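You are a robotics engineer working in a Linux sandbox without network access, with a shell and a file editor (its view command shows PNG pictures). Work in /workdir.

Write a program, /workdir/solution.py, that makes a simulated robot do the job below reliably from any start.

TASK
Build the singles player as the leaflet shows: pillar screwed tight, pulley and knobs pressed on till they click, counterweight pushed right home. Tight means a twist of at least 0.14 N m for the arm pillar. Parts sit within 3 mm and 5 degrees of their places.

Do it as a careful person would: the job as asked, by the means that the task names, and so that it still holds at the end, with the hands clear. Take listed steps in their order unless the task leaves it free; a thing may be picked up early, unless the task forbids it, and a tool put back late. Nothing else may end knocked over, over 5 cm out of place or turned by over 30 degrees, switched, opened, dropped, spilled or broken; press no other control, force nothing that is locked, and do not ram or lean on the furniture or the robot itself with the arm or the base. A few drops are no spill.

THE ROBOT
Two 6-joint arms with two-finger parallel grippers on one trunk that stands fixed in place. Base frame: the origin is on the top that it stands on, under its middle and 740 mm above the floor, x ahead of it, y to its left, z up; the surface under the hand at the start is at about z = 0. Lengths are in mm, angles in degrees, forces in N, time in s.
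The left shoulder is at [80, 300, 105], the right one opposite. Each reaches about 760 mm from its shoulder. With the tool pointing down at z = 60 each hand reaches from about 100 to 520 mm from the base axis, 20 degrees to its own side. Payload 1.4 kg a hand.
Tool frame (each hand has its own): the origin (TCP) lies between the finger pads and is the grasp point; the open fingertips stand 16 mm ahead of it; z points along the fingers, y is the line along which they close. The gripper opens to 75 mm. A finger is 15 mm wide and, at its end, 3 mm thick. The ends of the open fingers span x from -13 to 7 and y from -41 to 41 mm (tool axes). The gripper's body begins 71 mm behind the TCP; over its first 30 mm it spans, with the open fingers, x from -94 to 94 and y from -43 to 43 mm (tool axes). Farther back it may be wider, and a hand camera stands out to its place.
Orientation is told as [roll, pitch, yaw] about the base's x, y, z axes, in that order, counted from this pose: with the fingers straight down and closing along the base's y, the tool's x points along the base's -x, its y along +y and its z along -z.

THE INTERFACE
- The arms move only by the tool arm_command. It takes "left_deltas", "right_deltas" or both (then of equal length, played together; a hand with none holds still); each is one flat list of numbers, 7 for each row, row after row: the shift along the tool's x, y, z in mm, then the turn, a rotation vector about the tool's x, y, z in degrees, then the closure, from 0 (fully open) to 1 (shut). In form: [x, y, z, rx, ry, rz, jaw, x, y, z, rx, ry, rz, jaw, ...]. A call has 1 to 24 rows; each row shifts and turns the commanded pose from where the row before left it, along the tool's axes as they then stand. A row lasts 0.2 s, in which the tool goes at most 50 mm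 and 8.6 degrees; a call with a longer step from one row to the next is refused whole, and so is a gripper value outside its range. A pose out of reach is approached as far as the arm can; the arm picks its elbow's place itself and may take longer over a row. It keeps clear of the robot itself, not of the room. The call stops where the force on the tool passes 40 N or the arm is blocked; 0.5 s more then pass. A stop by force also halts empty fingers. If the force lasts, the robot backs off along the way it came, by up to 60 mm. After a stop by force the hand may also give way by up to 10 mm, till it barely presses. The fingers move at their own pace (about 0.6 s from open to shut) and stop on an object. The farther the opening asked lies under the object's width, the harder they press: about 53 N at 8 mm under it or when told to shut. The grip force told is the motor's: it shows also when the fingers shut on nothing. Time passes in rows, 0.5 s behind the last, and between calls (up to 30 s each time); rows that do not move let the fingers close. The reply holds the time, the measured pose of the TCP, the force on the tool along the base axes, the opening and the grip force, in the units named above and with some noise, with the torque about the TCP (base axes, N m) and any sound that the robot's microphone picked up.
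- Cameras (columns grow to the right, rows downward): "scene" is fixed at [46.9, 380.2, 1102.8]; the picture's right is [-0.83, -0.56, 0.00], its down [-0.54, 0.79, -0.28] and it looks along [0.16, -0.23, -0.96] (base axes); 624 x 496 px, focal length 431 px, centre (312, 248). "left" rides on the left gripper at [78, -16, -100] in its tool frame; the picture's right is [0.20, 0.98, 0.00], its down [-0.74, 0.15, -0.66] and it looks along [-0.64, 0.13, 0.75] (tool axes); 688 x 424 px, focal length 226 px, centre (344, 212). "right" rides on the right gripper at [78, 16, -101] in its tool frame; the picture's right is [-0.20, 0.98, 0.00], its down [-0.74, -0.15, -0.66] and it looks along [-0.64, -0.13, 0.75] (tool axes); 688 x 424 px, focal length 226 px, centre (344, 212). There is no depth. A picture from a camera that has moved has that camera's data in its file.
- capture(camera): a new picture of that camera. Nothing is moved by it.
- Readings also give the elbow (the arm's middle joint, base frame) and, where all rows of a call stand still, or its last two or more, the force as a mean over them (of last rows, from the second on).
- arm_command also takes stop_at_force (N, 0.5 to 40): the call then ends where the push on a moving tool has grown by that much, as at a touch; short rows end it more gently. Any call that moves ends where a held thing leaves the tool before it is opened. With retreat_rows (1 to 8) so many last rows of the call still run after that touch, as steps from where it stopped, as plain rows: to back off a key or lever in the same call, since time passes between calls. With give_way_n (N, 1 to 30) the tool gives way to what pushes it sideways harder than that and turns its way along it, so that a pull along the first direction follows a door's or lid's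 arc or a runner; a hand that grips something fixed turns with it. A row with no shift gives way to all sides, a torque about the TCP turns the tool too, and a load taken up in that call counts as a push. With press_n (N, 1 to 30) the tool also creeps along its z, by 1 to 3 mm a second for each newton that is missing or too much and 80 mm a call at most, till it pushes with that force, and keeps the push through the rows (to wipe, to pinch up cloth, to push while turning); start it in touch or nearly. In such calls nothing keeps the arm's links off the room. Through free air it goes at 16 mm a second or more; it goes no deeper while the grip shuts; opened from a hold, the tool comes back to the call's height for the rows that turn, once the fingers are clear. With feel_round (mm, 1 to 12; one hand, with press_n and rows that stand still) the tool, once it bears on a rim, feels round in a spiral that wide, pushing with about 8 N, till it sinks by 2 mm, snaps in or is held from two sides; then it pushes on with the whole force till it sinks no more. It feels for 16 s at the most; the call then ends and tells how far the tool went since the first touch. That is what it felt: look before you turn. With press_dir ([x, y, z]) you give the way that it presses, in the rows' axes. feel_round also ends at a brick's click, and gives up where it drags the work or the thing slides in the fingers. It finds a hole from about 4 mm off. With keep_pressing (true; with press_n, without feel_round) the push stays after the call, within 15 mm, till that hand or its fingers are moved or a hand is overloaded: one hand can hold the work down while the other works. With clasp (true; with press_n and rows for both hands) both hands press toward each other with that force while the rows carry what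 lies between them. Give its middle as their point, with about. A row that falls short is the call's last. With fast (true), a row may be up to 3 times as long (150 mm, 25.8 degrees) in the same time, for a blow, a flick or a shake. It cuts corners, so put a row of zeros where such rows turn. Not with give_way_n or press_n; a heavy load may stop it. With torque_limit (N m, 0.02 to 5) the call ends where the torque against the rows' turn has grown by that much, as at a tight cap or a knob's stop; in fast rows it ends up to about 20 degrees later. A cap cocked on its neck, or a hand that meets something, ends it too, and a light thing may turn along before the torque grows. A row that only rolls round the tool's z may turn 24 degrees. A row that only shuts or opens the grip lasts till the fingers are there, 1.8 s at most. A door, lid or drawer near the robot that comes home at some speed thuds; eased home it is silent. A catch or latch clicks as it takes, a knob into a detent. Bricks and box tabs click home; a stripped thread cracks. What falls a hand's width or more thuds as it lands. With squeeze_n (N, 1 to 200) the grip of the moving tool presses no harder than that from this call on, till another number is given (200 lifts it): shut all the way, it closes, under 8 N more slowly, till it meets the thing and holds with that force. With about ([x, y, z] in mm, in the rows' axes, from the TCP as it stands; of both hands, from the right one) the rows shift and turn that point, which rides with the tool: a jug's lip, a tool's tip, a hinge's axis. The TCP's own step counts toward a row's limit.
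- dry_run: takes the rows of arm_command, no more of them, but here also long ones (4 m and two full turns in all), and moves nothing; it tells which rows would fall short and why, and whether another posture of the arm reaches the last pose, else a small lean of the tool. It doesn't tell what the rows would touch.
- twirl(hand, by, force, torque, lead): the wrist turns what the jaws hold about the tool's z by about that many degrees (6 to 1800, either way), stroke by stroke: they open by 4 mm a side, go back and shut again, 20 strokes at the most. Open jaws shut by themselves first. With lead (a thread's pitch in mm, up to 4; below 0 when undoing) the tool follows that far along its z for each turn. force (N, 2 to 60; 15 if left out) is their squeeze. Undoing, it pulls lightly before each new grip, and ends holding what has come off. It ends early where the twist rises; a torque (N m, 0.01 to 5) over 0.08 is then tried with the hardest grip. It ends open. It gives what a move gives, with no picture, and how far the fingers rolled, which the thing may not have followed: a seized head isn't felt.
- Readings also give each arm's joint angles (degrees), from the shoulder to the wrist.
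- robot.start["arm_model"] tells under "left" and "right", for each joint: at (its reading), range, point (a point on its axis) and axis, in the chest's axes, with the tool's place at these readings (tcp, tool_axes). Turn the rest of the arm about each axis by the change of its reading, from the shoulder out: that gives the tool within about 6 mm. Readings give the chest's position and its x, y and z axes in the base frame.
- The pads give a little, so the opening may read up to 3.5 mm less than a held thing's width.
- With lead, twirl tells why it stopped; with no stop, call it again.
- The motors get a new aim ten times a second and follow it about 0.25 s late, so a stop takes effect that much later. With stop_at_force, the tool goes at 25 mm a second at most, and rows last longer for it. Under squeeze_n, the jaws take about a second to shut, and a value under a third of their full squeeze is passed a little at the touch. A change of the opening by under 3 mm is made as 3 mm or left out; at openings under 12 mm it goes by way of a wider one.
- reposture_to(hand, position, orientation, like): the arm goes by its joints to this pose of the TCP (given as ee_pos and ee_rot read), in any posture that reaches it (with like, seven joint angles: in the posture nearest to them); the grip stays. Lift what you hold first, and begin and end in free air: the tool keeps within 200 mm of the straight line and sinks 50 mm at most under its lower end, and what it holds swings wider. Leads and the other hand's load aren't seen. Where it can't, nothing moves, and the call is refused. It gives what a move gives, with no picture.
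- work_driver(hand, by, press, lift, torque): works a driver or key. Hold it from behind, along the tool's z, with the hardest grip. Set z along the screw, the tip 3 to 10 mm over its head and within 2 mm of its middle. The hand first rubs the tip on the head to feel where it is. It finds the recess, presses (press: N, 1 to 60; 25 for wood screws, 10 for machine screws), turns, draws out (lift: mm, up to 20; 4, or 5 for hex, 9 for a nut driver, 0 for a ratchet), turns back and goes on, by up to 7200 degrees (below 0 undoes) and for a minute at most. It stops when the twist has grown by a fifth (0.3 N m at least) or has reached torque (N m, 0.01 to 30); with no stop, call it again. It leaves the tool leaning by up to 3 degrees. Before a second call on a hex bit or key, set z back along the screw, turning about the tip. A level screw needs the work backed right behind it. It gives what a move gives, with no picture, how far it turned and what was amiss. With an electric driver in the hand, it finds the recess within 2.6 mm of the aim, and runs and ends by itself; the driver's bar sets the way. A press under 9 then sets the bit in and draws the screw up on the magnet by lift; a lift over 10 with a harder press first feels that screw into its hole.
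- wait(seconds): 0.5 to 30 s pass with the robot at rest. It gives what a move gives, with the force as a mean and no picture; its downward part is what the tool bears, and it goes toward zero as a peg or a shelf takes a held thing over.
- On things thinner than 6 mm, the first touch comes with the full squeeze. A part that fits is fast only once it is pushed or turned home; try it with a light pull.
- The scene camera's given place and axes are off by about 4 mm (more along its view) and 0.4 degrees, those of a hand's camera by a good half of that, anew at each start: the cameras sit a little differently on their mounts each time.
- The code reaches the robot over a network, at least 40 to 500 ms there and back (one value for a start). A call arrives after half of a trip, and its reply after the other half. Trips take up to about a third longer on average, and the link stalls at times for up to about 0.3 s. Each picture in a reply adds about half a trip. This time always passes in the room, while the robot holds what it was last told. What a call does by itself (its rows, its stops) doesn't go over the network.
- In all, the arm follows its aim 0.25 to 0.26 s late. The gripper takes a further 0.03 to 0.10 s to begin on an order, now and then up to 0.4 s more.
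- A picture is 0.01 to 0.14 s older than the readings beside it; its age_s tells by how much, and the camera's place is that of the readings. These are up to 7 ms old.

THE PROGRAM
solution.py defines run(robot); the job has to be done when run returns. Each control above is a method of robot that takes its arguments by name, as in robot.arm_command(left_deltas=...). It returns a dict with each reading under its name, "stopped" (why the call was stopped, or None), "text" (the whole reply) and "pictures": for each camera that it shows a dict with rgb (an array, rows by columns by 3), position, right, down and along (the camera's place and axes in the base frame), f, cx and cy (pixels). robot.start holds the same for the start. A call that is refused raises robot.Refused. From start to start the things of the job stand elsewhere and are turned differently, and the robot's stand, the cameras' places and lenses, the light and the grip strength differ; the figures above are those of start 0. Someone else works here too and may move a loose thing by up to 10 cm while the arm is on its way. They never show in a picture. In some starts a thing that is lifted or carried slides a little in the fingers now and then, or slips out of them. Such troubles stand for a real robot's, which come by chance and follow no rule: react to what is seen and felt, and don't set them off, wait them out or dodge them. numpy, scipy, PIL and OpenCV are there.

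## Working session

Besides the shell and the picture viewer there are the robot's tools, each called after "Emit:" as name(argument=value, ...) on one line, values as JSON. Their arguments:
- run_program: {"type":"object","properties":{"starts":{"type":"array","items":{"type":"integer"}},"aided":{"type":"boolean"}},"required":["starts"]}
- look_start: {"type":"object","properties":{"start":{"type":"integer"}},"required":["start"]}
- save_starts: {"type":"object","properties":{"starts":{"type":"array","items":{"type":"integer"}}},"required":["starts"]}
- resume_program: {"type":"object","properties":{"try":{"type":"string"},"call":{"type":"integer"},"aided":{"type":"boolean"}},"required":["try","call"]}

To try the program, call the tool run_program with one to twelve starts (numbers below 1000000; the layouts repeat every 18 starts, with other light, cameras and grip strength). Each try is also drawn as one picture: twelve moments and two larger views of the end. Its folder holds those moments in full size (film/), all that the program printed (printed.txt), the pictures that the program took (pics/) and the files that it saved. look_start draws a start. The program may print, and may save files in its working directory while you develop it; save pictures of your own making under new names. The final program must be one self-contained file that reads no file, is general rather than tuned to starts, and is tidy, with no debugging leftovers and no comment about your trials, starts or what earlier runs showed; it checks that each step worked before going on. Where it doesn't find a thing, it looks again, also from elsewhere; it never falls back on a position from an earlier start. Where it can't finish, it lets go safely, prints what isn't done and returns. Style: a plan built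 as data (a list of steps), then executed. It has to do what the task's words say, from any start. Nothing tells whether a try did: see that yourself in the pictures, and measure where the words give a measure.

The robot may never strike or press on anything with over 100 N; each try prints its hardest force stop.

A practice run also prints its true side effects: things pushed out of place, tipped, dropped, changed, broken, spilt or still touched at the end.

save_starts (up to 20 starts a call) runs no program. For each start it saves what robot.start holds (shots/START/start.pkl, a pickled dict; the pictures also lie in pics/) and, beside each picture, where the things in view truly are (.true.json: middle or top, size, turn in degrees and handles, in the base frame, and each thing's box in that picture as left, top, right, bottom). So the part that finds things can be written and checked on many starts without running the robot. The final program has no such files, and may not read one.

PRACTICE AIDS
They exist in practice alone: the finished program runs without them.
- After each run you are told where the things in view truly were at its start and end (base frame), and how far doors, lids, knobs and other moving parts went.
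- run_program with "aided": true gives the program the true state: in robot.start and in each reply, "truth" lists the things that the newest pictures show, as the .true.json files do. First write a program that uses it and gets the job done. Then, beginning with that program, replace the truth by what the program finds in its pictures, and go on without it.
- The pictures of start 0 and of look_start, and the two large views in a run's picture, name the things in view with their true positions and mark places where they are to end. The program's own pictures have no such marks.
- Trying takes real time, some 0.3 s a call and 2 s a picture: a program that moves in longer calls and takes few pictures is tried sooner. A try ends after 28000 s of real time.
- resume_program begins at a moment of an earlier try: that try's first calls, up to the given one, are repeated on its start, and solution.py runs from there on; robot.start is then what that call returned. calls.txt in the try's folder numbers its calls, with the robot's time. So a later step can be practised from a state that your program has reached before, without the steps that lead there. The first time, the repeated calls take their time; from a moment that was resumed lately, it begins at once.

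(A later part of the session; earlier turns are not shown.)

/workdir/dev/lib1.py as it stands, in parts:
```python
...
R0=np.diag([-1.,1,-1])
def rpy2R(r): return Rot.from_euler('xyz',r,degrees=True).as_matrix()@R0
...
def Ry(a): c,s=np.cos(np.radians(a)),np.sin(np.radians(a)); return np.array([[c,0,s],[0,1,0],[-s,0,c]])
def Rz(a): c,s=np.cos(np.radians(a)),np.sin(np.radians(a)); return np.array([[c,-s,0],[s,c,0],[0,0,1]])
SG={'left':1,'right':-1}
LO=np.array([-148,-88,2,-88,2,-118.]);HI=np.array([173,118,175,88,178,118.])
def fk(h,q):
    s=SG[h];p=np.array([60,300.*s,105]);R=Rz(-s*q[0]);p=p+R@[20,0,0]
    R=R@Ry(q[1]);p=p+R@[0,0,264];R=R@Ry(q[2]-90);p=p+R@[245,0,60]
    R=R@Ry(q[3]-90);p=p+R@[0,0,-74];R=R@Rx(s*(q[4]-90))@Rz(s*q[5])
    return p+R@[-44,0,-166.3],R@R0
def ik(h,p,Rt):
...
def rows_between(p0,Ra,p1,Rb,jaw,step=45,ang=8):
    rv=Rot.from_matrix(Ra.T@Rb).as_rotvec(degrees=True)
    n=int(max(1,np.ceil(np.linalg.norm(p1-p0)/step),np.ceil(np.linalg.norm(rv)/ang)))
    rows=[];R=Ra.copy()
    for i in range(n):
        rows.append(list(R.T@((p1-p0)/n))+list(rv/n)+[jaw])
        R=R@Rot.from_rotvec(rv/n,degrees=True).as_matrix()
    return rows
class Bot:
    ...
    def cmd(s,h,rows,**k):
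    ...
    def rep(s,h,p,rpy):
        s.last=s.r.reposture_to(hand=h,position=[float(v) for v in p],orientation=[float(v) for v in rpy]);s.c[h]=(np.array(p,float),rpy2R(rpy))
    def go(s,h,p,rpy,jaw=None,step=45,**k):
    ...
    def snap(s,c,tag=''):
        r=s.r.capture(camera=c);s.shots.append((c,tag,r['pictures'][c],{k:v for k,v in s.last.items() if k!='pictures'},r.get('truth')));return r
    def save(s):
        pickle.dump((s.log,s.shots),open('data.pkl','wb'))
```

View /workdir/dev/v.png

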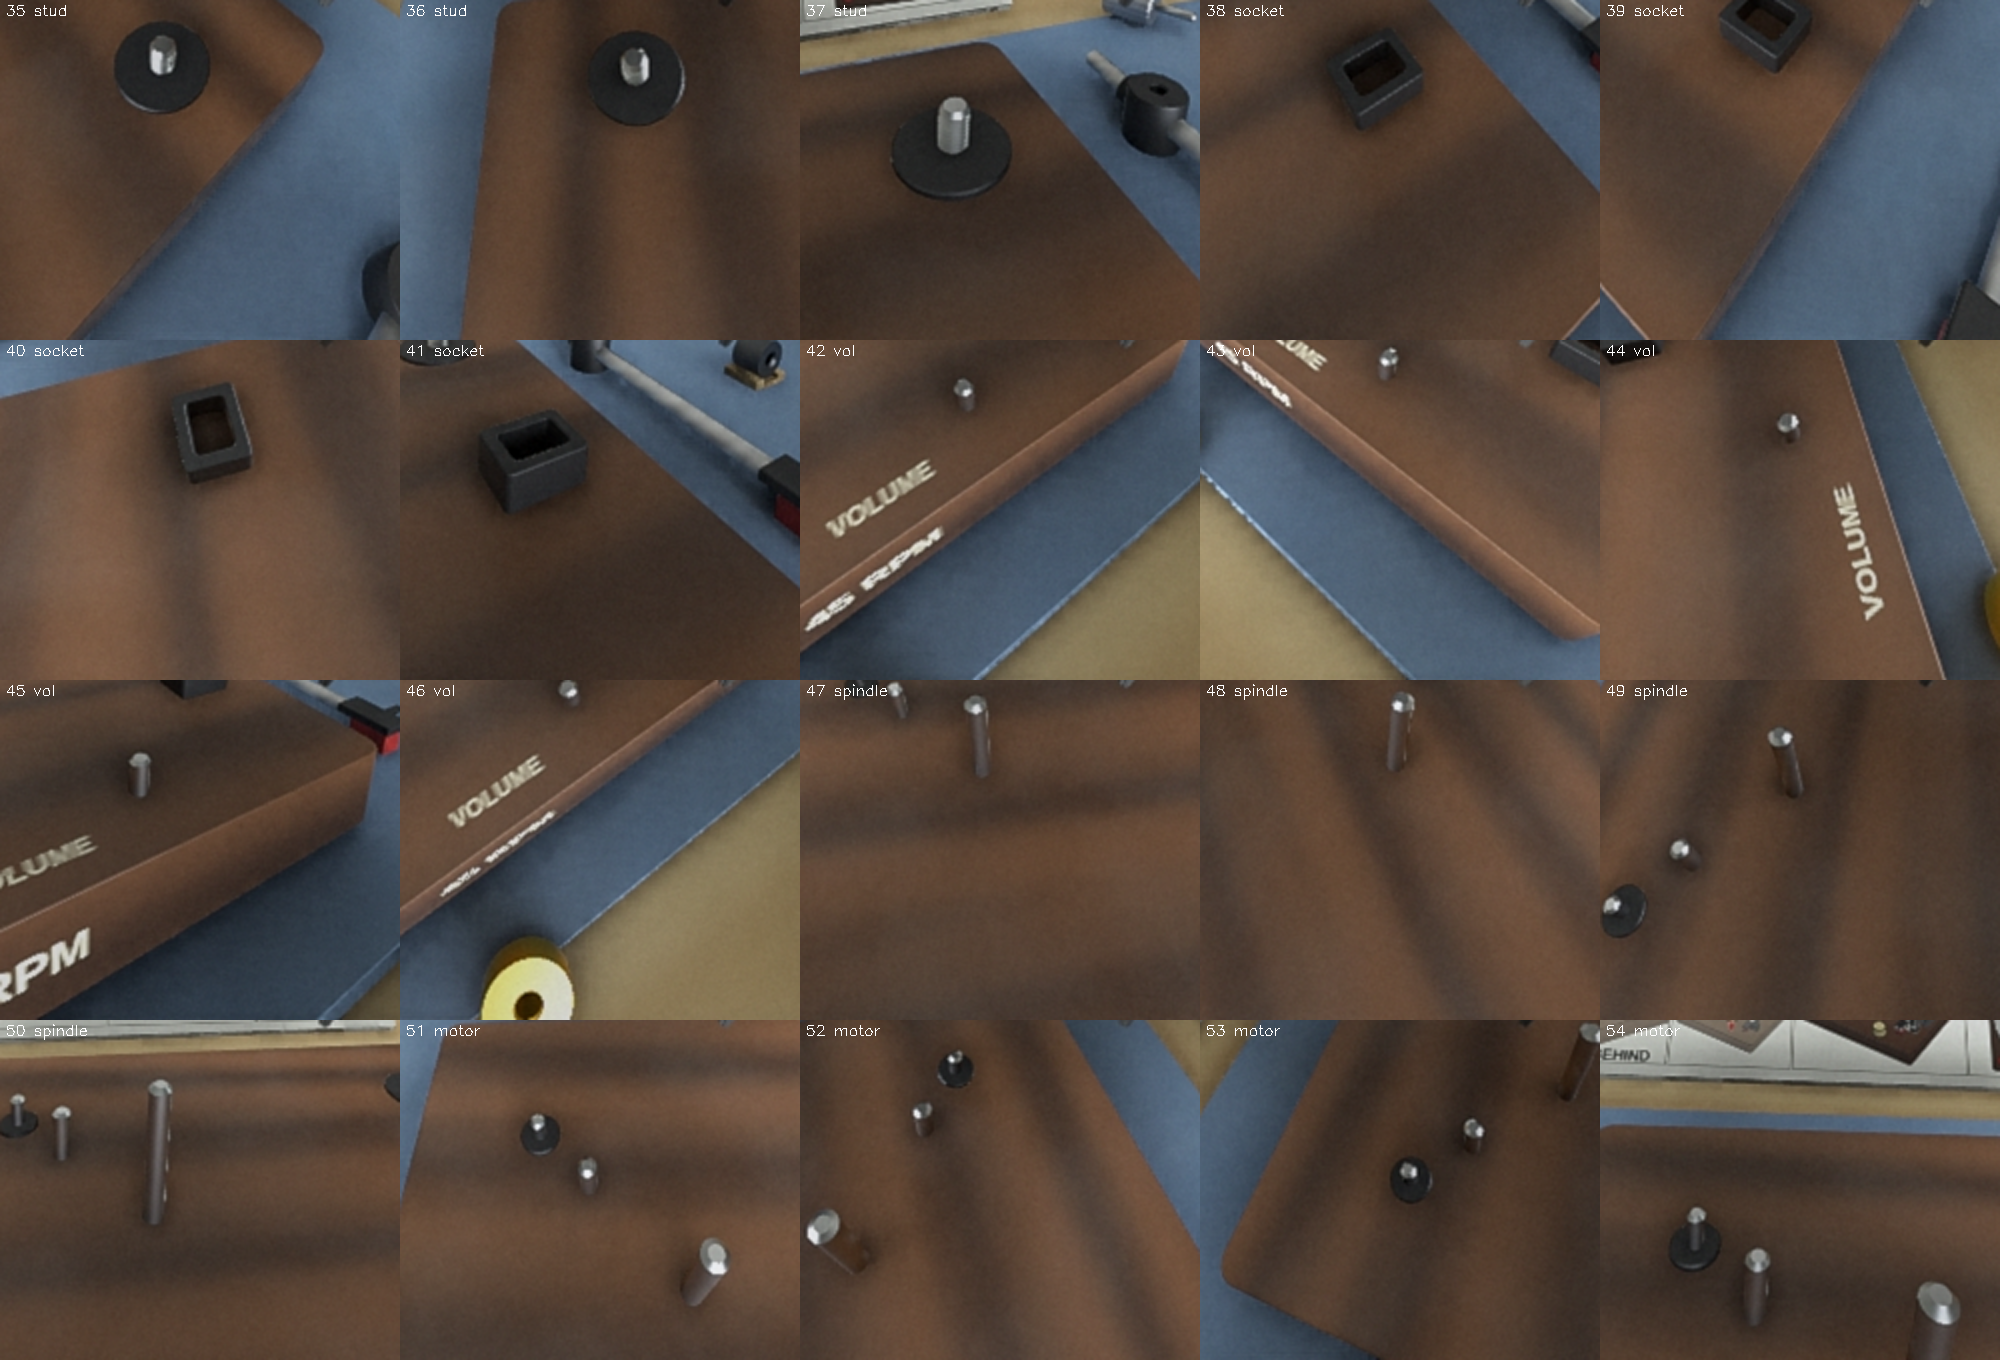

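View /workdir/dev/v2.png

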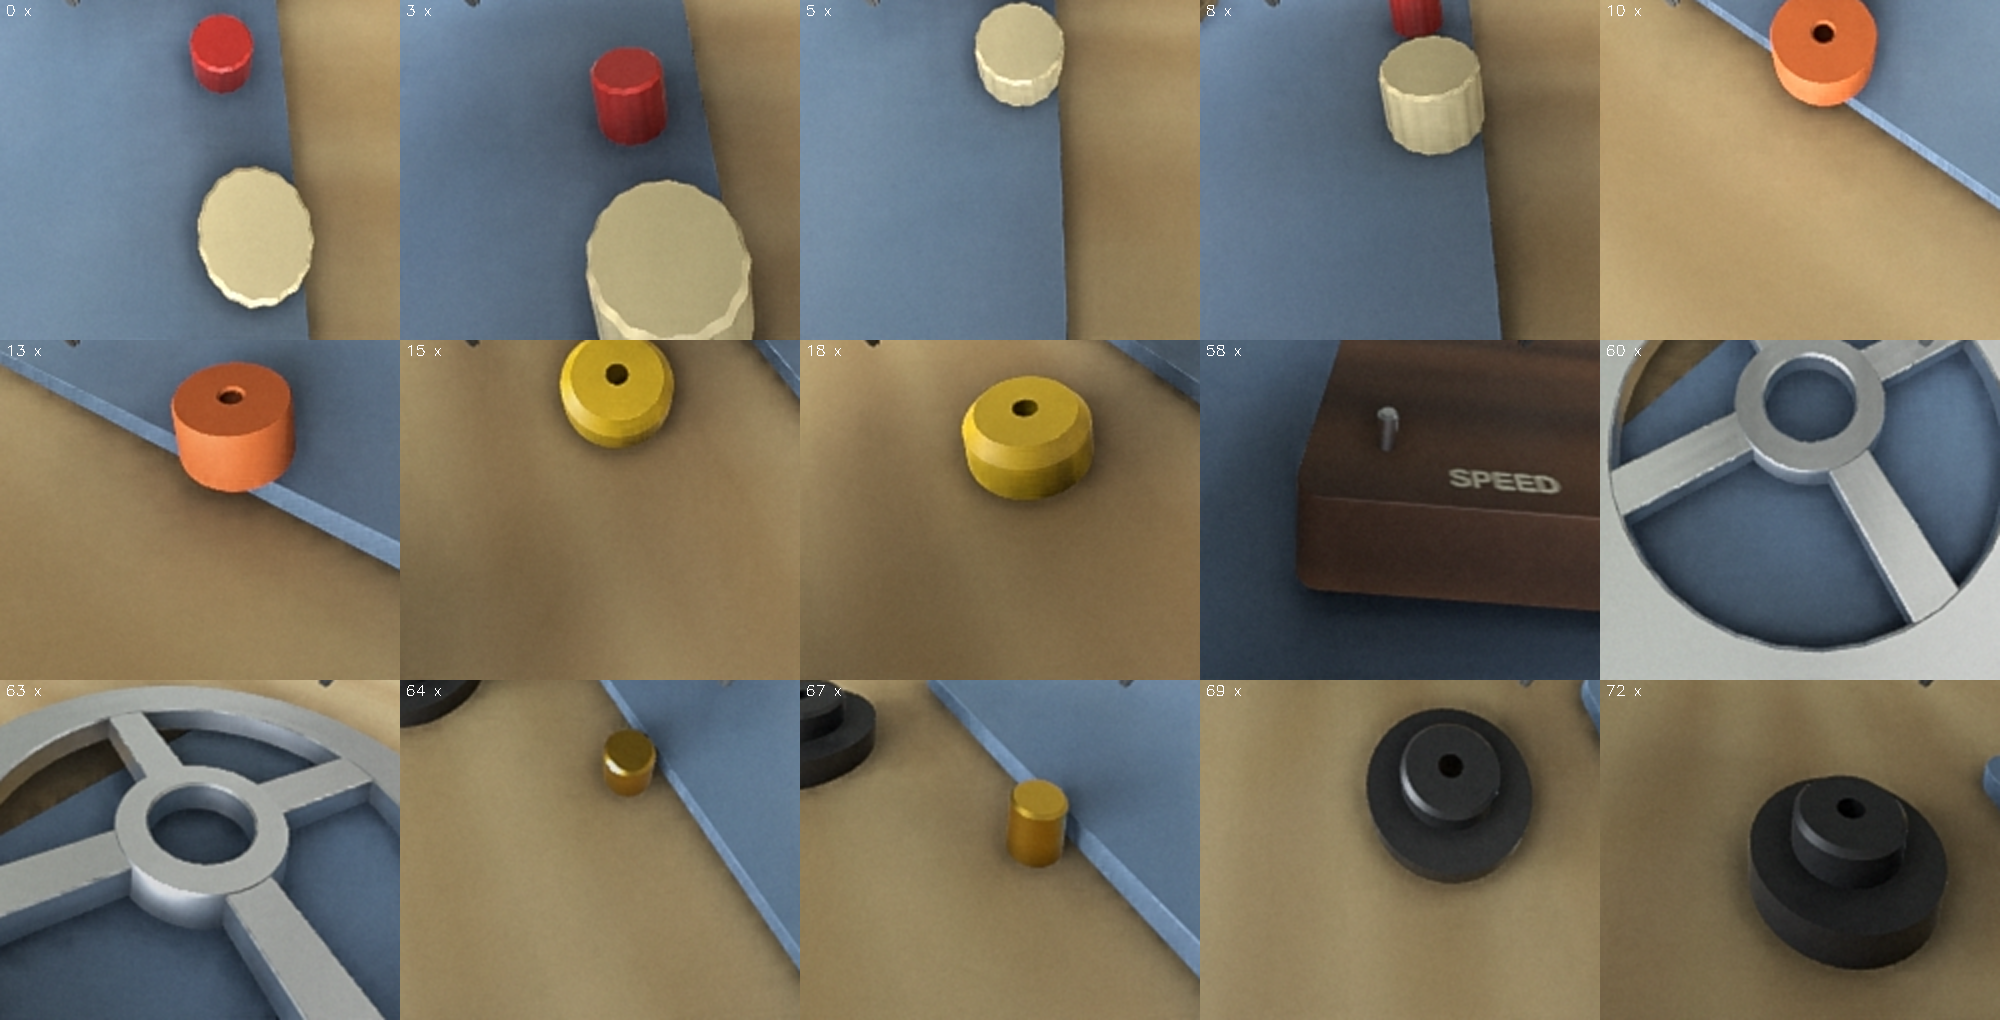

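```bash
cd /workdir; cat > dev/vis1.py <<'E'
import numpy as np,cv2
from scipy.spatial.transform import Rotation as Rot
from scipy.spatial import ConvexHull
def pose(p=(0,0,0),R=None):
    T=np.eye(4);T[:3,3]=p
    if R is not None:T[:3,:3]=R
    return T
def inv(T): return pose(-T[:3,:3].T@T[:3,3],T[:3,:3].T)
def app(T,P): return np.asarray(P)@T[:3,:3].T+T[:3,3]
def turn(v): return cv2.Rodrigues(np.radians(np.asarray(v,float)))[0]
def rotvec(R): return Rot.from_matrix(R).as_rotvec(degrees=True)
def unit(v): return v/np.linalg.norm(v,axis=-1,keepdims=True)
class Solid:
    def hull(s,V):
        e=ConvexHull(V).equations;s.planes=e[np.unique(np.round(e,4),axis=0,return_index=True)[1]];s.V=V
        s.mid=(V.min(0)+V.max(0))/2;s.rad=np.linalg.norm(V-s.mid,axis=1).max()
    def hides(s,eye,P,grow=0.):
        D=P-eye;L=np.linalg.norm(D,axis=1);U=D/L[:,None];m=s.mid-eye
        near=np.flatnonzero(m@m-(U@m)**2<(s.rad+grow)**2);out=np.zeros(len(P),bool)
        if len(near):
            den=U[near]@s.planes[:,:3].T;num=-(s.planes[:,:3]@eye+s.planes[:,3]-grow+.05)
            t=num/np.where(abs(den)<1e-9,1e-9,den)
            a=np.where(den<0,t,0).max(1);b=np.where(den>=0,t,1e9).min(1)
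            out[near]=(a<b)&(a<L[near]-.3)
        return out
def line(a,b,step):
    n=max(2,int(np.linalg.norm(b-a)/step));t=(np.arange(n)[:,None]+.5)/n
    return a+t*(b-a),np.tile(unit(b-a),(n,1))
class Lathe(Solid):
    def __init__(s,profile,at=None,marks=(),step=1.5):
        s.profile=np.array(profile,float);s.at=np.eye(4) if at is None else at;s.step=step;s.marks=marks
        a=np.arange(20)*np.pi/10
        s.hull(app(s.at,np.array([[r*np.cos(t),r*np.sin(t),z] for r,z in profile for t in a])))
        P,T=[],[]
        for r,z in list(profile)+list(marks):
            n=max(12,int(2*np.pi*r/step));a=np.arange(n)*2*np.pi/n
            P.append(np.c_[r*np.cos(a),r*np.sin(a),z+0*a]);T.append(np.c_[-np.sin(a),np.cos(a),0*a])
        s.P,s.T=np.vstack(P),np.vstack(T)
    def edges(s,eye):
        e=app(inv(s.at),eye);P,T=[s.P],[s.T];d=np.hypot(e[0],e[1]);az=np.arctan2(e[1],e[0])
        for (r0,z0),(r1,z1) in zip(s.profile,s.profile[1:]):
            c=(r0+(r1-r0)*(e[2]-z0)/(z1-z0))/d
            if abs(c)<1 and z1-z0>2.5:
                for a in (az+np.arccos(c),az-np.arccos(c)):
                    p,t=line(np.array([r0*np.cos(a),r0*np.sin(a),z0]),np.array([r1*np.cos(a),r1*np.sin(a),z1]),s.step);P.append(p);T.append(t)
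        return app(s.at,np.vstack(P)),np.vstack(T)@s.at[:3,:3].T
class Box(Solid):
    def __init__(s,lo,hi,rnd=0.,at=None,step=1.5,marks=()):
        at=np.eye(4) if at is None else at;s.at=at;s.step=step;s.rnd=rnd;s.lo,s.hi=np.array(lo,float),np.array(hi,float)
        s.C=np.array([[hi[0]-rnd,hi[1]-rnd],[lo[0]+rnd,hi[1]-rnd],[lo[0]+rnd,lo[1]+rnd],[hi[0]-rnd,lo[1]+rnd]])
        ring=[s.C[i]+rnd*np.array([np.cos(a),np.sin(a)]) for i in range(4) for a in (i+np.linspace(0,1,4 if rnd else 1))*np.pi/2]
        s.hull(app(at,np.array([[*p,z] for p in ring for z in(lo[2],hi[2])])))
        L=[line(np.r_[a,z],np.r_[b,z],step) for a,b in zip(ring,ring[1:]+ring[:1]) for z in(lo[2],hi[2])]
        if not rnd: L+=[line(np.r_[a,lo[2]],np.r_[a,hi[2]],step) for a in ring]
        L+=[line(np.array(a,float),np.array(b,float),step) for a,b in marks]
        s.P,s.T=np.vstack([l[0] for l in L]),np.vstack([l[1] for l in L])
    def edges(s,eye):
        P,T=[s.P],[s.T]
        if s.rnd:
            e=app(inv(s.at),eye)
            for i,c in enumerate(s.C):
                d=e[:2]-c
                for sg in(1,-1):
                    a=np.arctan2(d[1],d[0])+sg*np.arccos(min(1,s.rnd/np.linalg.norm(d)))
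                    if (a-i*np.pi/2)%(2*np.pi)<np.pi/2:
                        q=c+s.rnd*np.array([np.cos(a),np.sin(a)]);p,t=line(np.r_[q,s.lo[2]],np.r_[q,s.hi[2]],s.step);P.append(p);T.append(t)
        return app(s.at,np.vstack(P)),np.vstack(T)@s.at[:3,:3].T
class View:
    def __init__(s,p):
        s.rgb=p['rgb'];s.T=pose(p['position'],Rot.from_matrix(np.c_[p['right'],p['down'],p['along']]).as_matrix());s.f=p['f'];s.c=np.array([p['cx'],p['cy']])-.5
        s.lab=cv2.cvtColor(s.rgb.astype('f4')/255,cv2.COLOR_RGB2Lab)
    def px(s,Pc): return s.c+s.f*Pc[...,:2]/np.maximum(Pc[...,2:],1e-3)
    def sample(s,uv,im=None):
        uv=uv.astype('f4');sh=uv.shape[:-1];uv=uv.reshape(sh[0],-1,2)
        return cv2.remap(s.lab if im is None else im,uv[...,0],uv[...,1],cv2.INTER_CUBIC,borderMode=cv2.BORDER_REPLICATE).reshape(*sh,-1)
def visible_edges(v,solids,M,others=()):
    """M: model->camera"""
    eye=inv(M)[:3,3];E=[s.edges(eye) for s in solids];P=np.vstack([e[0] for e in E]);T=np.vstack([e[1] for e in E]);idx=np.concatenate([np.full(len(e[0]),i) for i,e in enumerate(E)])
    Pc=app(M,P);uv=v.px(Pc);H,W=v.rgb.shape[:2]
    k=(Pc[:,2]>20)&(uv[:,0]>3)&(uv[:,0]<W-4)&(uv[:,1]>3)&(uv[:,1]<H-4)
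    P,T,idx=P[k],T[k],idx[k];k=np.ones(len(P),bool)
    for s in solids: k&=~s.hides(eye,P)
    for so,Mo,g in others:
        Q=app(inv(Mo)@M,P)
        for s in so:k&=~s.hides(inv(Mo)[:3,3],Q,g)
    return P[k],T[k],idx[k]
def normals(v,M,P,T):
    uv=v.px(app(M,P));t=unit(v.px(app(M,P+.1*T))-uv+1e-9);return uv,t,np.c_[-t[:,1],t[:,0]]
def profiles(v,uv,t,n,reach):
    s=np.arange(-reach-1,reach+1.01,.5)
    c=v.sample(uv[:,None,None]+s[None,:,None,None]*n[:,None,None]+np.array([-1,0,1])[None,None,:,None]*t[:,None,None]).mean(2)
    g=np.linalg.norm((c[:,2:]-c[:,:-2])*[1,1.5,1.5],axis=2)
    return s[1:-1],g
def peaks(s,g):
    a,b,c=g[:,:-2],g[:,1:-1],g[:,2:];pk=(b>=a)&(b>c)&(b>1.5)
    return s[1:-1]+.25*(a-c)/np.minimum(a-2*b+c,-1e-6)*pk,np.where(pk,b,0)
def jac(v,M,P,n,origin):
    Pc=app(M,P);z=Pc[:,2:]
    g=np.c_[n*v.f/z,-(n*Pc[:,:2]).sum(1,keepdims=True)*v.f/z**2]@M[:3,:3]
    return np.c_[g,np.radians(np.cross(P-origin,g))]
def fit(v,solids,M,sig,others=(),origin=(0,0,0),sched=(8,5,3,2,1.2,.8,.6,.6)):
    origin=np.array(origin,float);x=np.zeros(6);W=np.diag(1/np.array(sig,float)**2)
    for sg in sched:
        P,T,idx=visible_edges(v,solids,M,others)
        if len(P)<5:return M,None
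        uv,t,n=normals(v,M,P,T);off,st=peaks(*profiles(v,uv,t,n,np.ceil(2.5*sg)));J=jac(v,M,P,n,origin);d=np.zeros(6)
        st=st**2/(st**2+36)*np.sqrt(st)
        for it in range(4):
            w=st*np.exp(-.5*((off-(J@d)[:,None])/sg)**2);tot=w.sum(1);r=(w*off).sum(1)/(tot+1e-9);w=tot/(tot+.5)/(4*sg*sg)
            A=J.T@(J*w[:,None])+W;d=np.linalg.solve(A,J.T@(w*r)-W@x)
        x+=d;R=turn(d[3:]);M=M@pose(origin+d[:3]-R@origin,R)
    return M,dict(P=P,n=n,r=r-J@d,w=tot/(tot+.5),idx=idx,A=A,uv=uv,x=x)
def draw(v,items,k=2,box=None):
    im=cv2.resize(v.rgb[...,::-1],None,fx=k,fy=k,interpolation=cv2.INTER_CUBIC)
    for solids,M,others in items:
        P,T,i=visible_edges(v,solids,M,others)
        for u in (v.px(app(M,P))+.5)*k-.5: cv2.circle(im,tuple(np.round(u*16).astype(int)),8,(0,255,0),-1,cv2.LINE_AA,4)
    return im if box is None else im[box[1]*k:box[3]*k,box[0]*k:box[2]*k]
E
cat > dev/t1.py <<'E'
import sys;sys.path.insert(0,'dev')
from vis1 import *;from lib1 import *
log,shots=pickle.load(open('runs/006_start0/data.pkl','rb'))
def pin(x,y,r,h,c=1.5): return Lathe([(r,0),(r,h-c),(r-c,h)],pose((x,y,0)))
pl=[Box((-135,-108,-26),(135,108,0),8,step=4),pin(-40,6,3.5,54),pin(-70,36,3,24),pin(-93,59,2.5,15),pin(98,66,4,16),pin(-115,-88,2.5,12),pin(42,-88,2.5,12),Lathe([(16,0),(16,2)],pose((98,66,0))),Box((86,-44,0),(110,-24,12),2)]
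Tp=pose((340,160,40),Rz(-90))
ims=[]
for i in (37,41,47,49,50,54):
    v=View(shots[i][2]);ims.append(draw(v,[(pl,inv(v.T)@Tp,())],k=1))
cv2.imwrite('dev/v.png',np.vstack([np.hstack(ims[i:i+2]) for i in(0,2,4)]))
E
python3 dev/t1.py
```

```text
(no output)
```

View /workdir/dev/v.png

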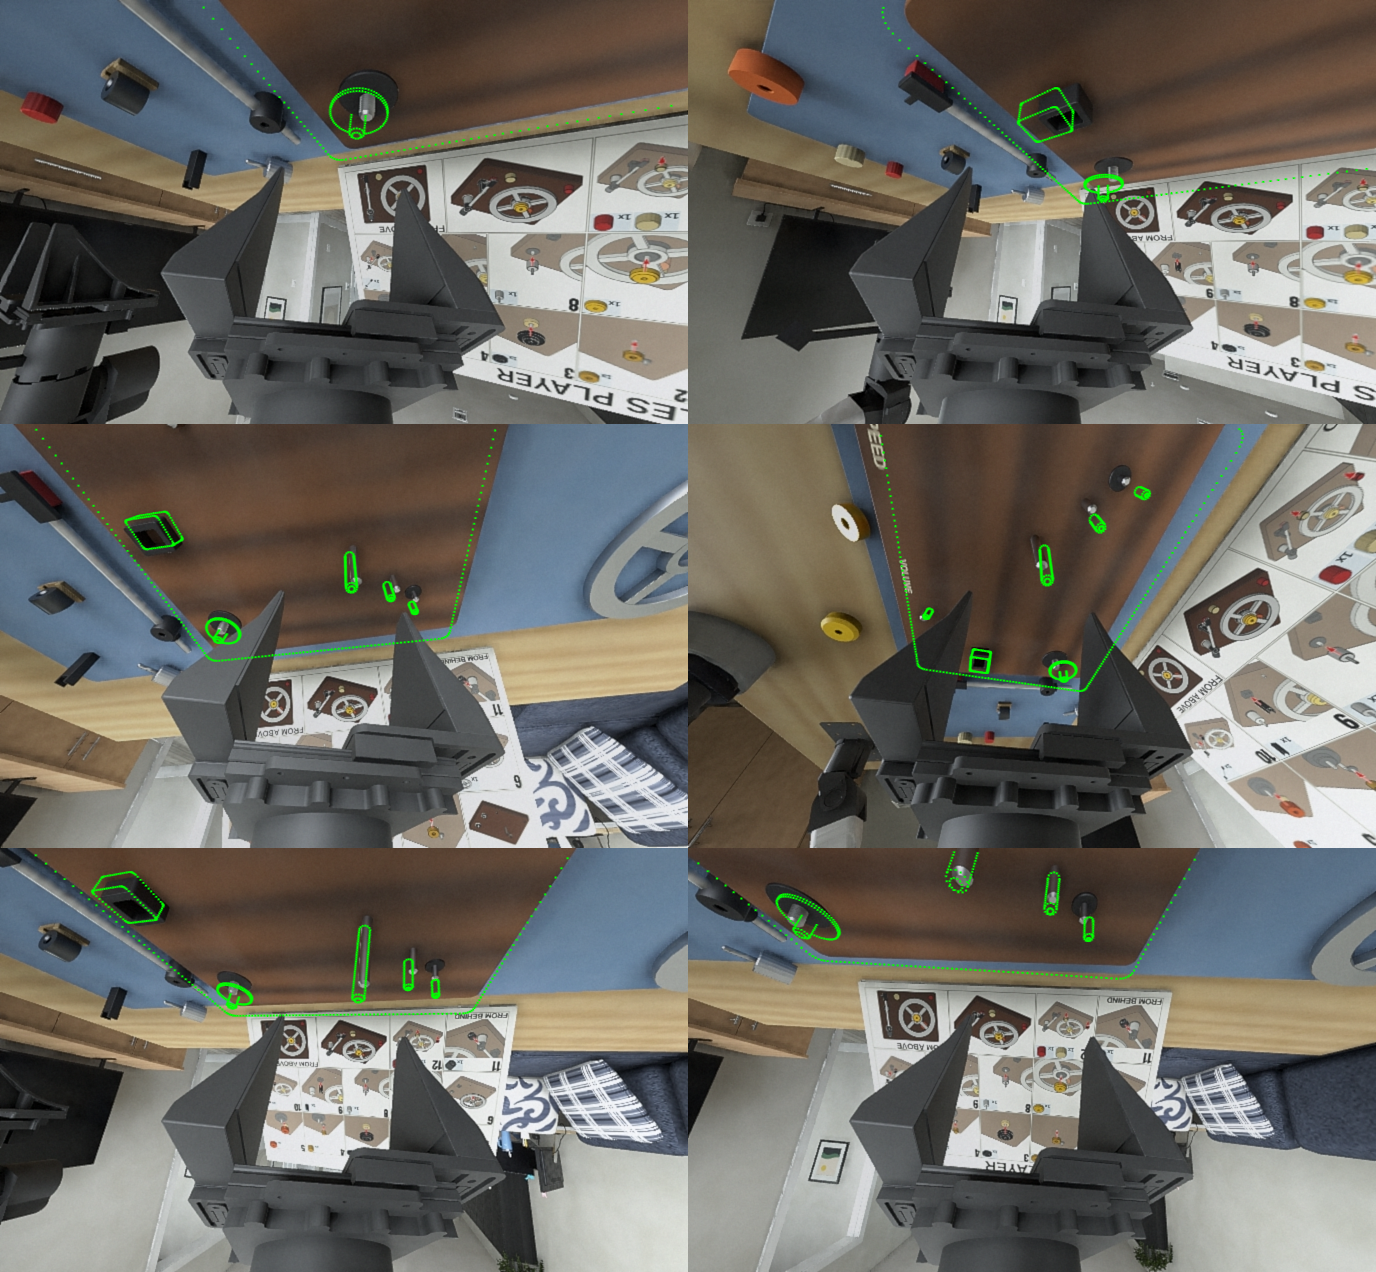

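```bash
cd /workdir; cat >> dev/lib1.py <<'E'
def ok(h,p,R):
    q=ik(h,np.array(p,float),R)
    return q is not None and (q>LO+1).all() and (q<HI-1).all()
def jq(b,h,q1):
    q0=ik(h,*b.c[h])
    n=int(max(1,np.abs(q1-q0).max()/5));rows=[];a=b.c[h]
    for i in range(1,n+1):
        c=fk(h,q0+(q1-q0)*i/n);rows+=rows_between(*a,*c,b.jaw[h]);a=c
    for i in range(0,len(rows),24): b.cmd(h,rows[i:i+24])
def jgo(b,h,p,R): jq(b,h,ik(h,np.array(p,float),R))
E
cat dev/lib1.py > solution.py; cat >> solution.py <<'E'
def run(robot):
    b=Bot(robot)
    for h,p in(('left',[330,500,110]),('right',[300,-420,110])):
        jgo(b,h,p,Rz(30*SG[h])@Ry(-25)@R0)
        for j in (0,.25,.5,.75,1):
            b.jaw[h]=j;b.cmd(h,[[0]*6+[j]]);b.snap(h,'jaw');print(h,j,b.last[h+'_width'])
        b.jaw[h]=0
    jgo(b,'left',[300,300,160],Rz(-20)@Ry(-35)@R0)
    jgo(b,'left',[300,40,150],Rz(-75)@Ry(-45)@R0)
    for yaw in (0,45,90,135):
        jgo(b,'right',[300,-90,130],Rz(yaw)@R0)
        for j in (0,.6):
            b.jaw['right']=j;b.cmd('right',[[0]*6+[j]]);b.snap('left','side')
    b.save()
E
```

```text
(no output)
```

Emit:
run_program(starts=[16])

```text
start 16: the program ran to its end; ended at 39 s after 44 calls; force stops 0; side effects: none; picture: runs/007_start16/film.png
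truly, at the start (base frame, mm): walnut plinth middle [340.0, 260.0, 51.0], turned -90.0 degrees; brass bearing middle [127.0, 432.0, 5.0], turned -51.0 degrees; platter hub middle [181.0, 326.0, 15.0], turned 108.0 degrees; idler wheel middle [121.0, 108.0, 9.0], turned 153.0 degrees; spoked platter middle [415.0, 609.0, 13.0], turned 52.0 degrees; singles adapter middle [208.0, 30.0, 15.0], turned -113.0 degrees; arm rest middle [450.0, -85.0, 32.0], turned -90.0 degrees; tone arm middle [358.0, 61.0, 19.0], turned -90.0 degrees; counterweight middle [355.0, -15.0, 23.0], turned -90.0 degrees; motor pulley middle [76.0, 494.0, 8.0], turned -102.0 degrees; arm pillar middle [482.0, -6.0, 21.0], turned -19.0 degrees; speed knob middle [400.0, -126.0, 17.0], turned -78.0 degrees; volume knob middle [337.0, -115.0, 17.0], turned -59.0 degrees; blue work mat middle [355.0, 260.0, 7.0], turned -90.0 degrees; singles player leaflet middle [632.0, 252.0, 133.0], turned -92.0 degrees
truly, at the end (base frame, mm): walnut plinth middle [340.0, 260.0, 51.0], turned -90.0 degrees; brass bearing middle [127.0, 432.0, 5.0], turned -51.0 degrees; platter hub middle [181.0, 326.0, 15.0], turned 108.0 degrees; idler wheel middle [121.0, 108.0, 9.0], turned 153.0 degrees; spoked platter middle [415.0, 609.0, 13.0], turned 52.0 degrees; singles adapter middle [208.0, 30.0, 15.0], turned -113.0 degrees; arm rest middle [450.0, -85.0, 32.0], turned -90.0 degrees; tone arm middle [358.0, 61.0, 19.0], turned -90.0 degrees; counterweight middle [355.0, -15.0, 23.0], turned -90.0 degrees; motor pulley middle [76.0, 494.0, 8.0], turned -102.0 degrees; arm pillar middle [482.0, -6.0, 21.0], turned -19.0 degrees; speed knob middle [400.0, -126.0, 17.0], turned -78.0 degrees; volume knob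 middle [337.0, -115.0, 17.0], turned -59.0 degrees; blue work mat middle [355.0, 260.0, 7.0], turned -90.0 degrees; singles player leaflet middle [632.0, 252.0, 133.0], turned -92.0 degrees
left 0 75.0
left 0.25 56.0
left 0.5 37.9
left 0.75 19.0
left 1 0.0
right 0 75.0
right 0.25 56.0
right 0.5 37.9
right 0.75 19.0
right 1 0.0
```

```bash
cd /workdir; python3 -c "
import pickle,cv2,numpy as np
log,shots=pickle.load(open('runs/007_start16/data.pkl','rb'))
ims=[s[2]['rgb'][::-1,::-1,::-1] for s in shots]
ims=[ims[i] for i in (10,11,12,14,15,16)]
im=np.vstack([np.hstack(ims[i:i+2]) for i in(0,2,4)])
cv2.imwrite('dev/v.png',(255*(im/255.)**.7).astype('u1'))"
```

```text
(no output)
```

View /workdir/dev/v.png

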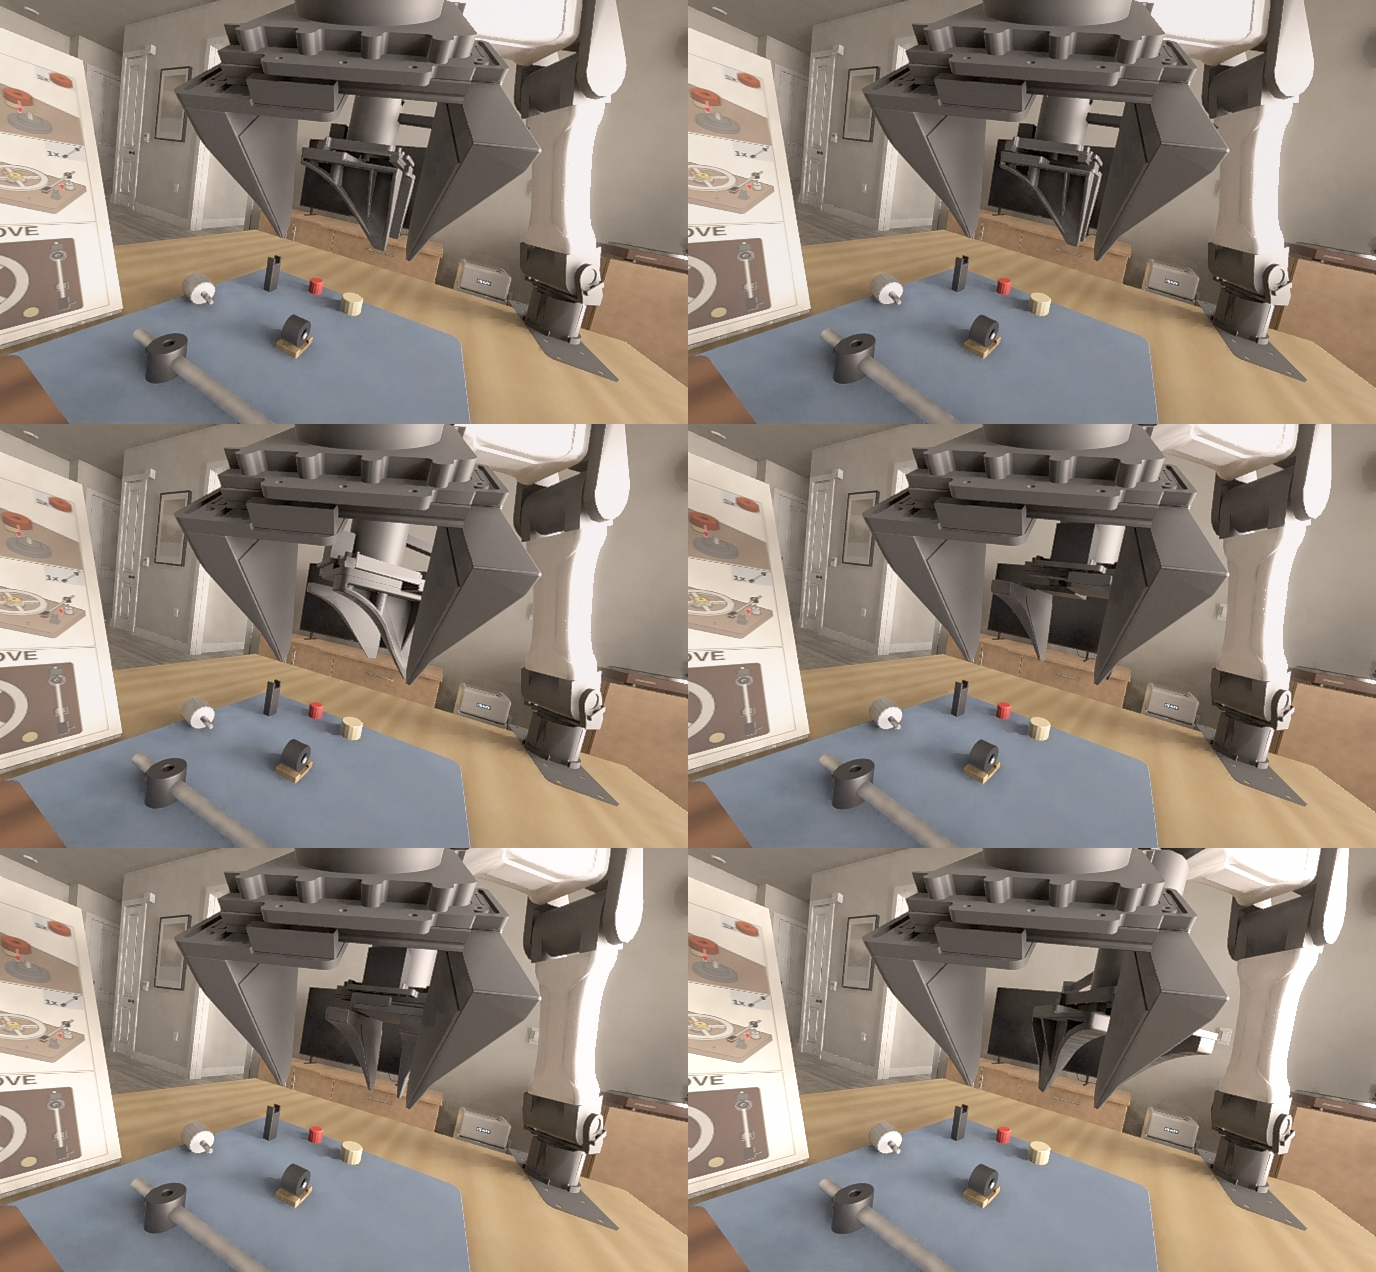

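```bash
cd /workdir; cat > dev/t2.py <<'E'
import sys;sys.path.insert(0,'dev')
from vis1 import *;from lib1 import *
log,shots=pickle.load(open('runs/007_start16/data.pkl','rb'))
def grid(im,x0,y0,k):
    im=np.ascontiguousarray(im)
    for x in range(0,700,20):
        if 0<=(x-x0)*k<im.shape[1]: cv2.line(im,(int((x-x0+.5)*k),0),(int((x-x0+.5)*k),8),(0,255,255));cv2.putText(im,str(x),(int((x-x0)*k)-10,20),0,.35,(0,255,255))
    for y in range(0,430,20):
        if 0<=(y-y0)*k<im.shape[0]: cv2.line(im,(0,int((y-y0+.5)*k)),(8,int((y-y0+.5)*k)),(0,255,255));cv2.putText(im,str(y),(10,int((y-y0)*k)+4),0,.35,(0,255,255))
    return im
ims=[grid(cv2.resize((255*(shots[i][2]['rgb'][140:400,130:530,::-1]/255.)**.7).astype('u1'),None,fx=2.5,fy=2.5,interpolation=cv2.INTER_CUBIC),130,140,2.5) for i in (0,3,5,8)]
cv2.imwrite('dev/v.png',np.vstack([np.hstack(ims[:2]),np.hstack(ims[2:])]))
E
python3 dev/t2.py
```

```text
(no output)
```

View /workdir/dev/v.png

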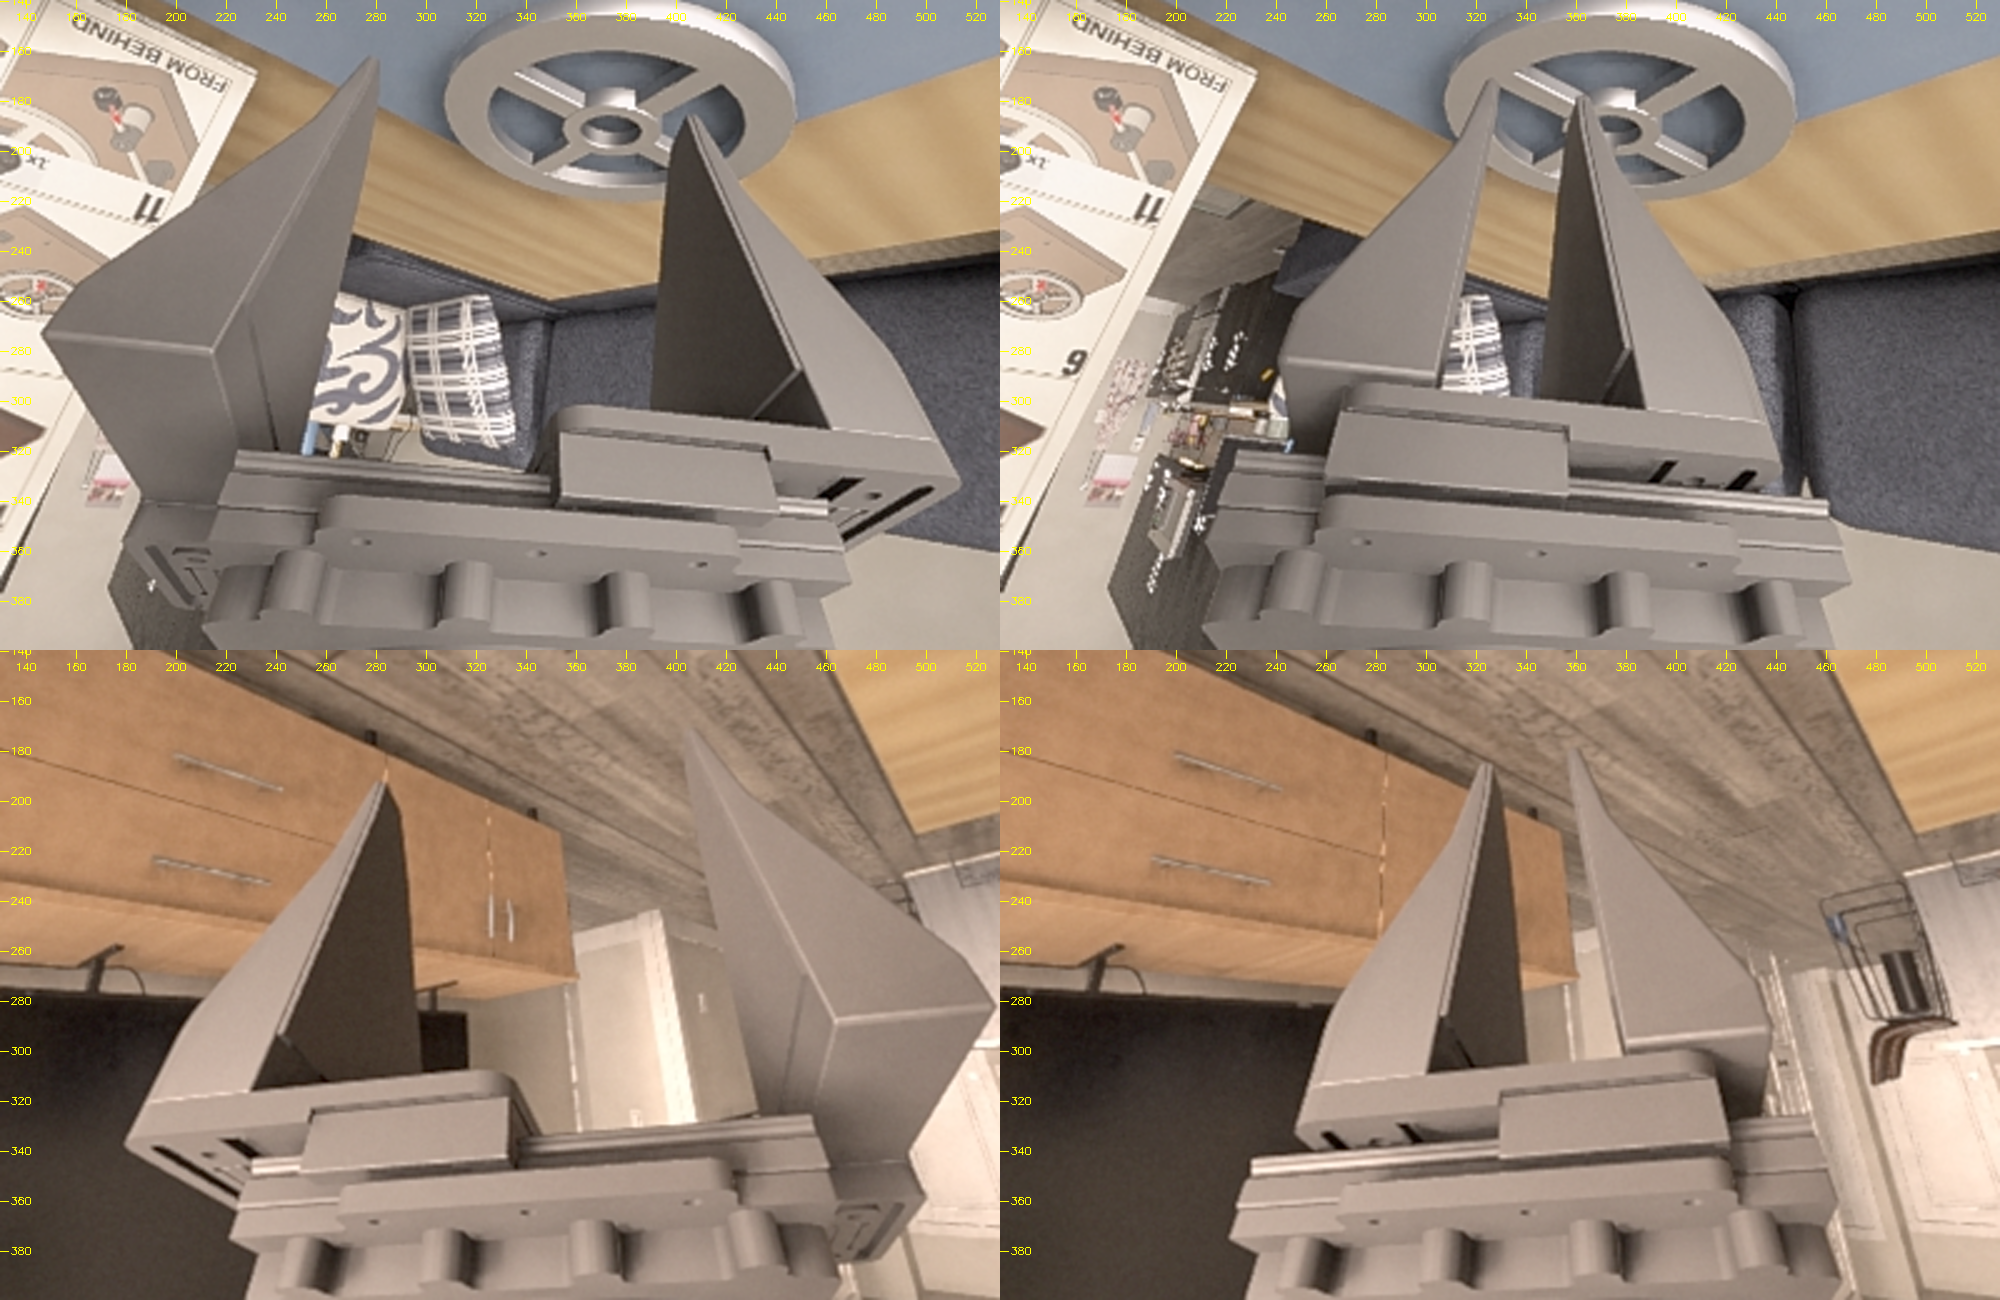

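```bash
cd /workdir; cat > dev/t3.py <<'E'
import sys;sys.path.insert(0,'dev')
from vis1 import *;from lib1 import *
log,shots=pickle.load(open('runs/007_start16/data.pkl','rb'))
s=shots[0];v=View(s[2]);Tt=pose(s[3]['left_ee_pos'],rpy2R(s[3]['left_ee_rot']));C=inv(Tt)@v.T;print(np.round(C,4))
def ray(x,y): return unit(C[:3,:3]@np.r_[(np.array([130+x/2.5-.5,140+y/2.5-.5])-v.c)/v.f,1])
def tri(a,b,sg):
    A=np.zeros((3,3));B=np.zeros(3)
    for (x,y),w in((a,75),(b,19)):
        d=ray(x,y);o=C[:3,3]-[0,sg*w/2,0];P=np.eye(3)-np.outer(d,d);A+=P;B+=P@o
    return np.round(np.linalg.solve(A,B),1)
for n,a,b,sg in[('tipA',(378,58),(497,80),-1),('B',(215,350),(438,374),-1),('C',(42,333),(282,356),-1),('kink',(325,112),(457,140),-1),('D',(75,288),(297,316),-1),
 ('tipB',(688,116),(578,98),1),('padfar',(673,148),(565,133),1),('padbase',(795,372),(626,348),1),('outer',(893,350),(732,325),1),('carr',(958,482),(781,463),1),('carr2',(562,407),(347,384),1),('base',(830,427),(645,407),1),('basefar',(652,408),(541,395),1)]: print(n,tri(a,b,sg))
# intersect with inner face
for n,(x,y),sg in [('tipB',(688,116),1),('padfar',(673,148),1),('f2',(662,230),1),('basefar',(652,408),1),('padbase',(795,372),1),('tipA',(378,58),-1),('Afar',(378,100),-1),('A2',(345,260),-1),('A3',(300,452),-1)]:
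    d=ray(x,y);t=(sg*37.5-C[1,3])/d[1];print(n,np.round(C[:3,3]+t*d,1))
E
python3 dev/t3.py
```

```text
[[ 2.021000e-01 -7.385000e-01 -6.432000e-01  7.860430e+01]
 [ 9.794000e-01  1.526000e-01  1.325000e-01 -1.558680e+01]
 [ 3.000000e-04 -6.568000e-01  7.541000e-01 -1.010776e+02]
 [ 0.000000e+00  0.000000e+00  0.000000e+00  1.000000e+00]]
tipA [ 7.8 -0.8 16.3]
B [  9.   -4.9 -61.6]
C [  8.8 -24.8 -61.5]
kink [ 3.7 -7.7 -3. ]
D [  8.8 -24.9 -55. ]
tipB [ 8.1  0.  14.4]
padfar [-0.5 -1.2 11.7]
padbase [  7.2   3.7 -53.4]
outer [ 11.5  20.  -50. ]
carr [  5.7  25.  -67.8]
carr2 [  8.7 -35.  -64.2]
base [  8.6   4.8 -63.1]
basefar [-46.4   2.1 -33. ]
tipB [ 8.3 37.5 14.4]
padfar [-2.  37.5 14.5]
f2 [-17.4  37.5  -0.3]
basefar [-41.6  37.5 -35.8]
padbase [ 11.7  37.5 -56.8]
tipA [ 10.3 -37.5  12.3]
Afar [ -2.  -37.5  13.7]
A2 [-23.1 -37.5 -18.7]
A3 [-39.  -37.5 -53.6]
```

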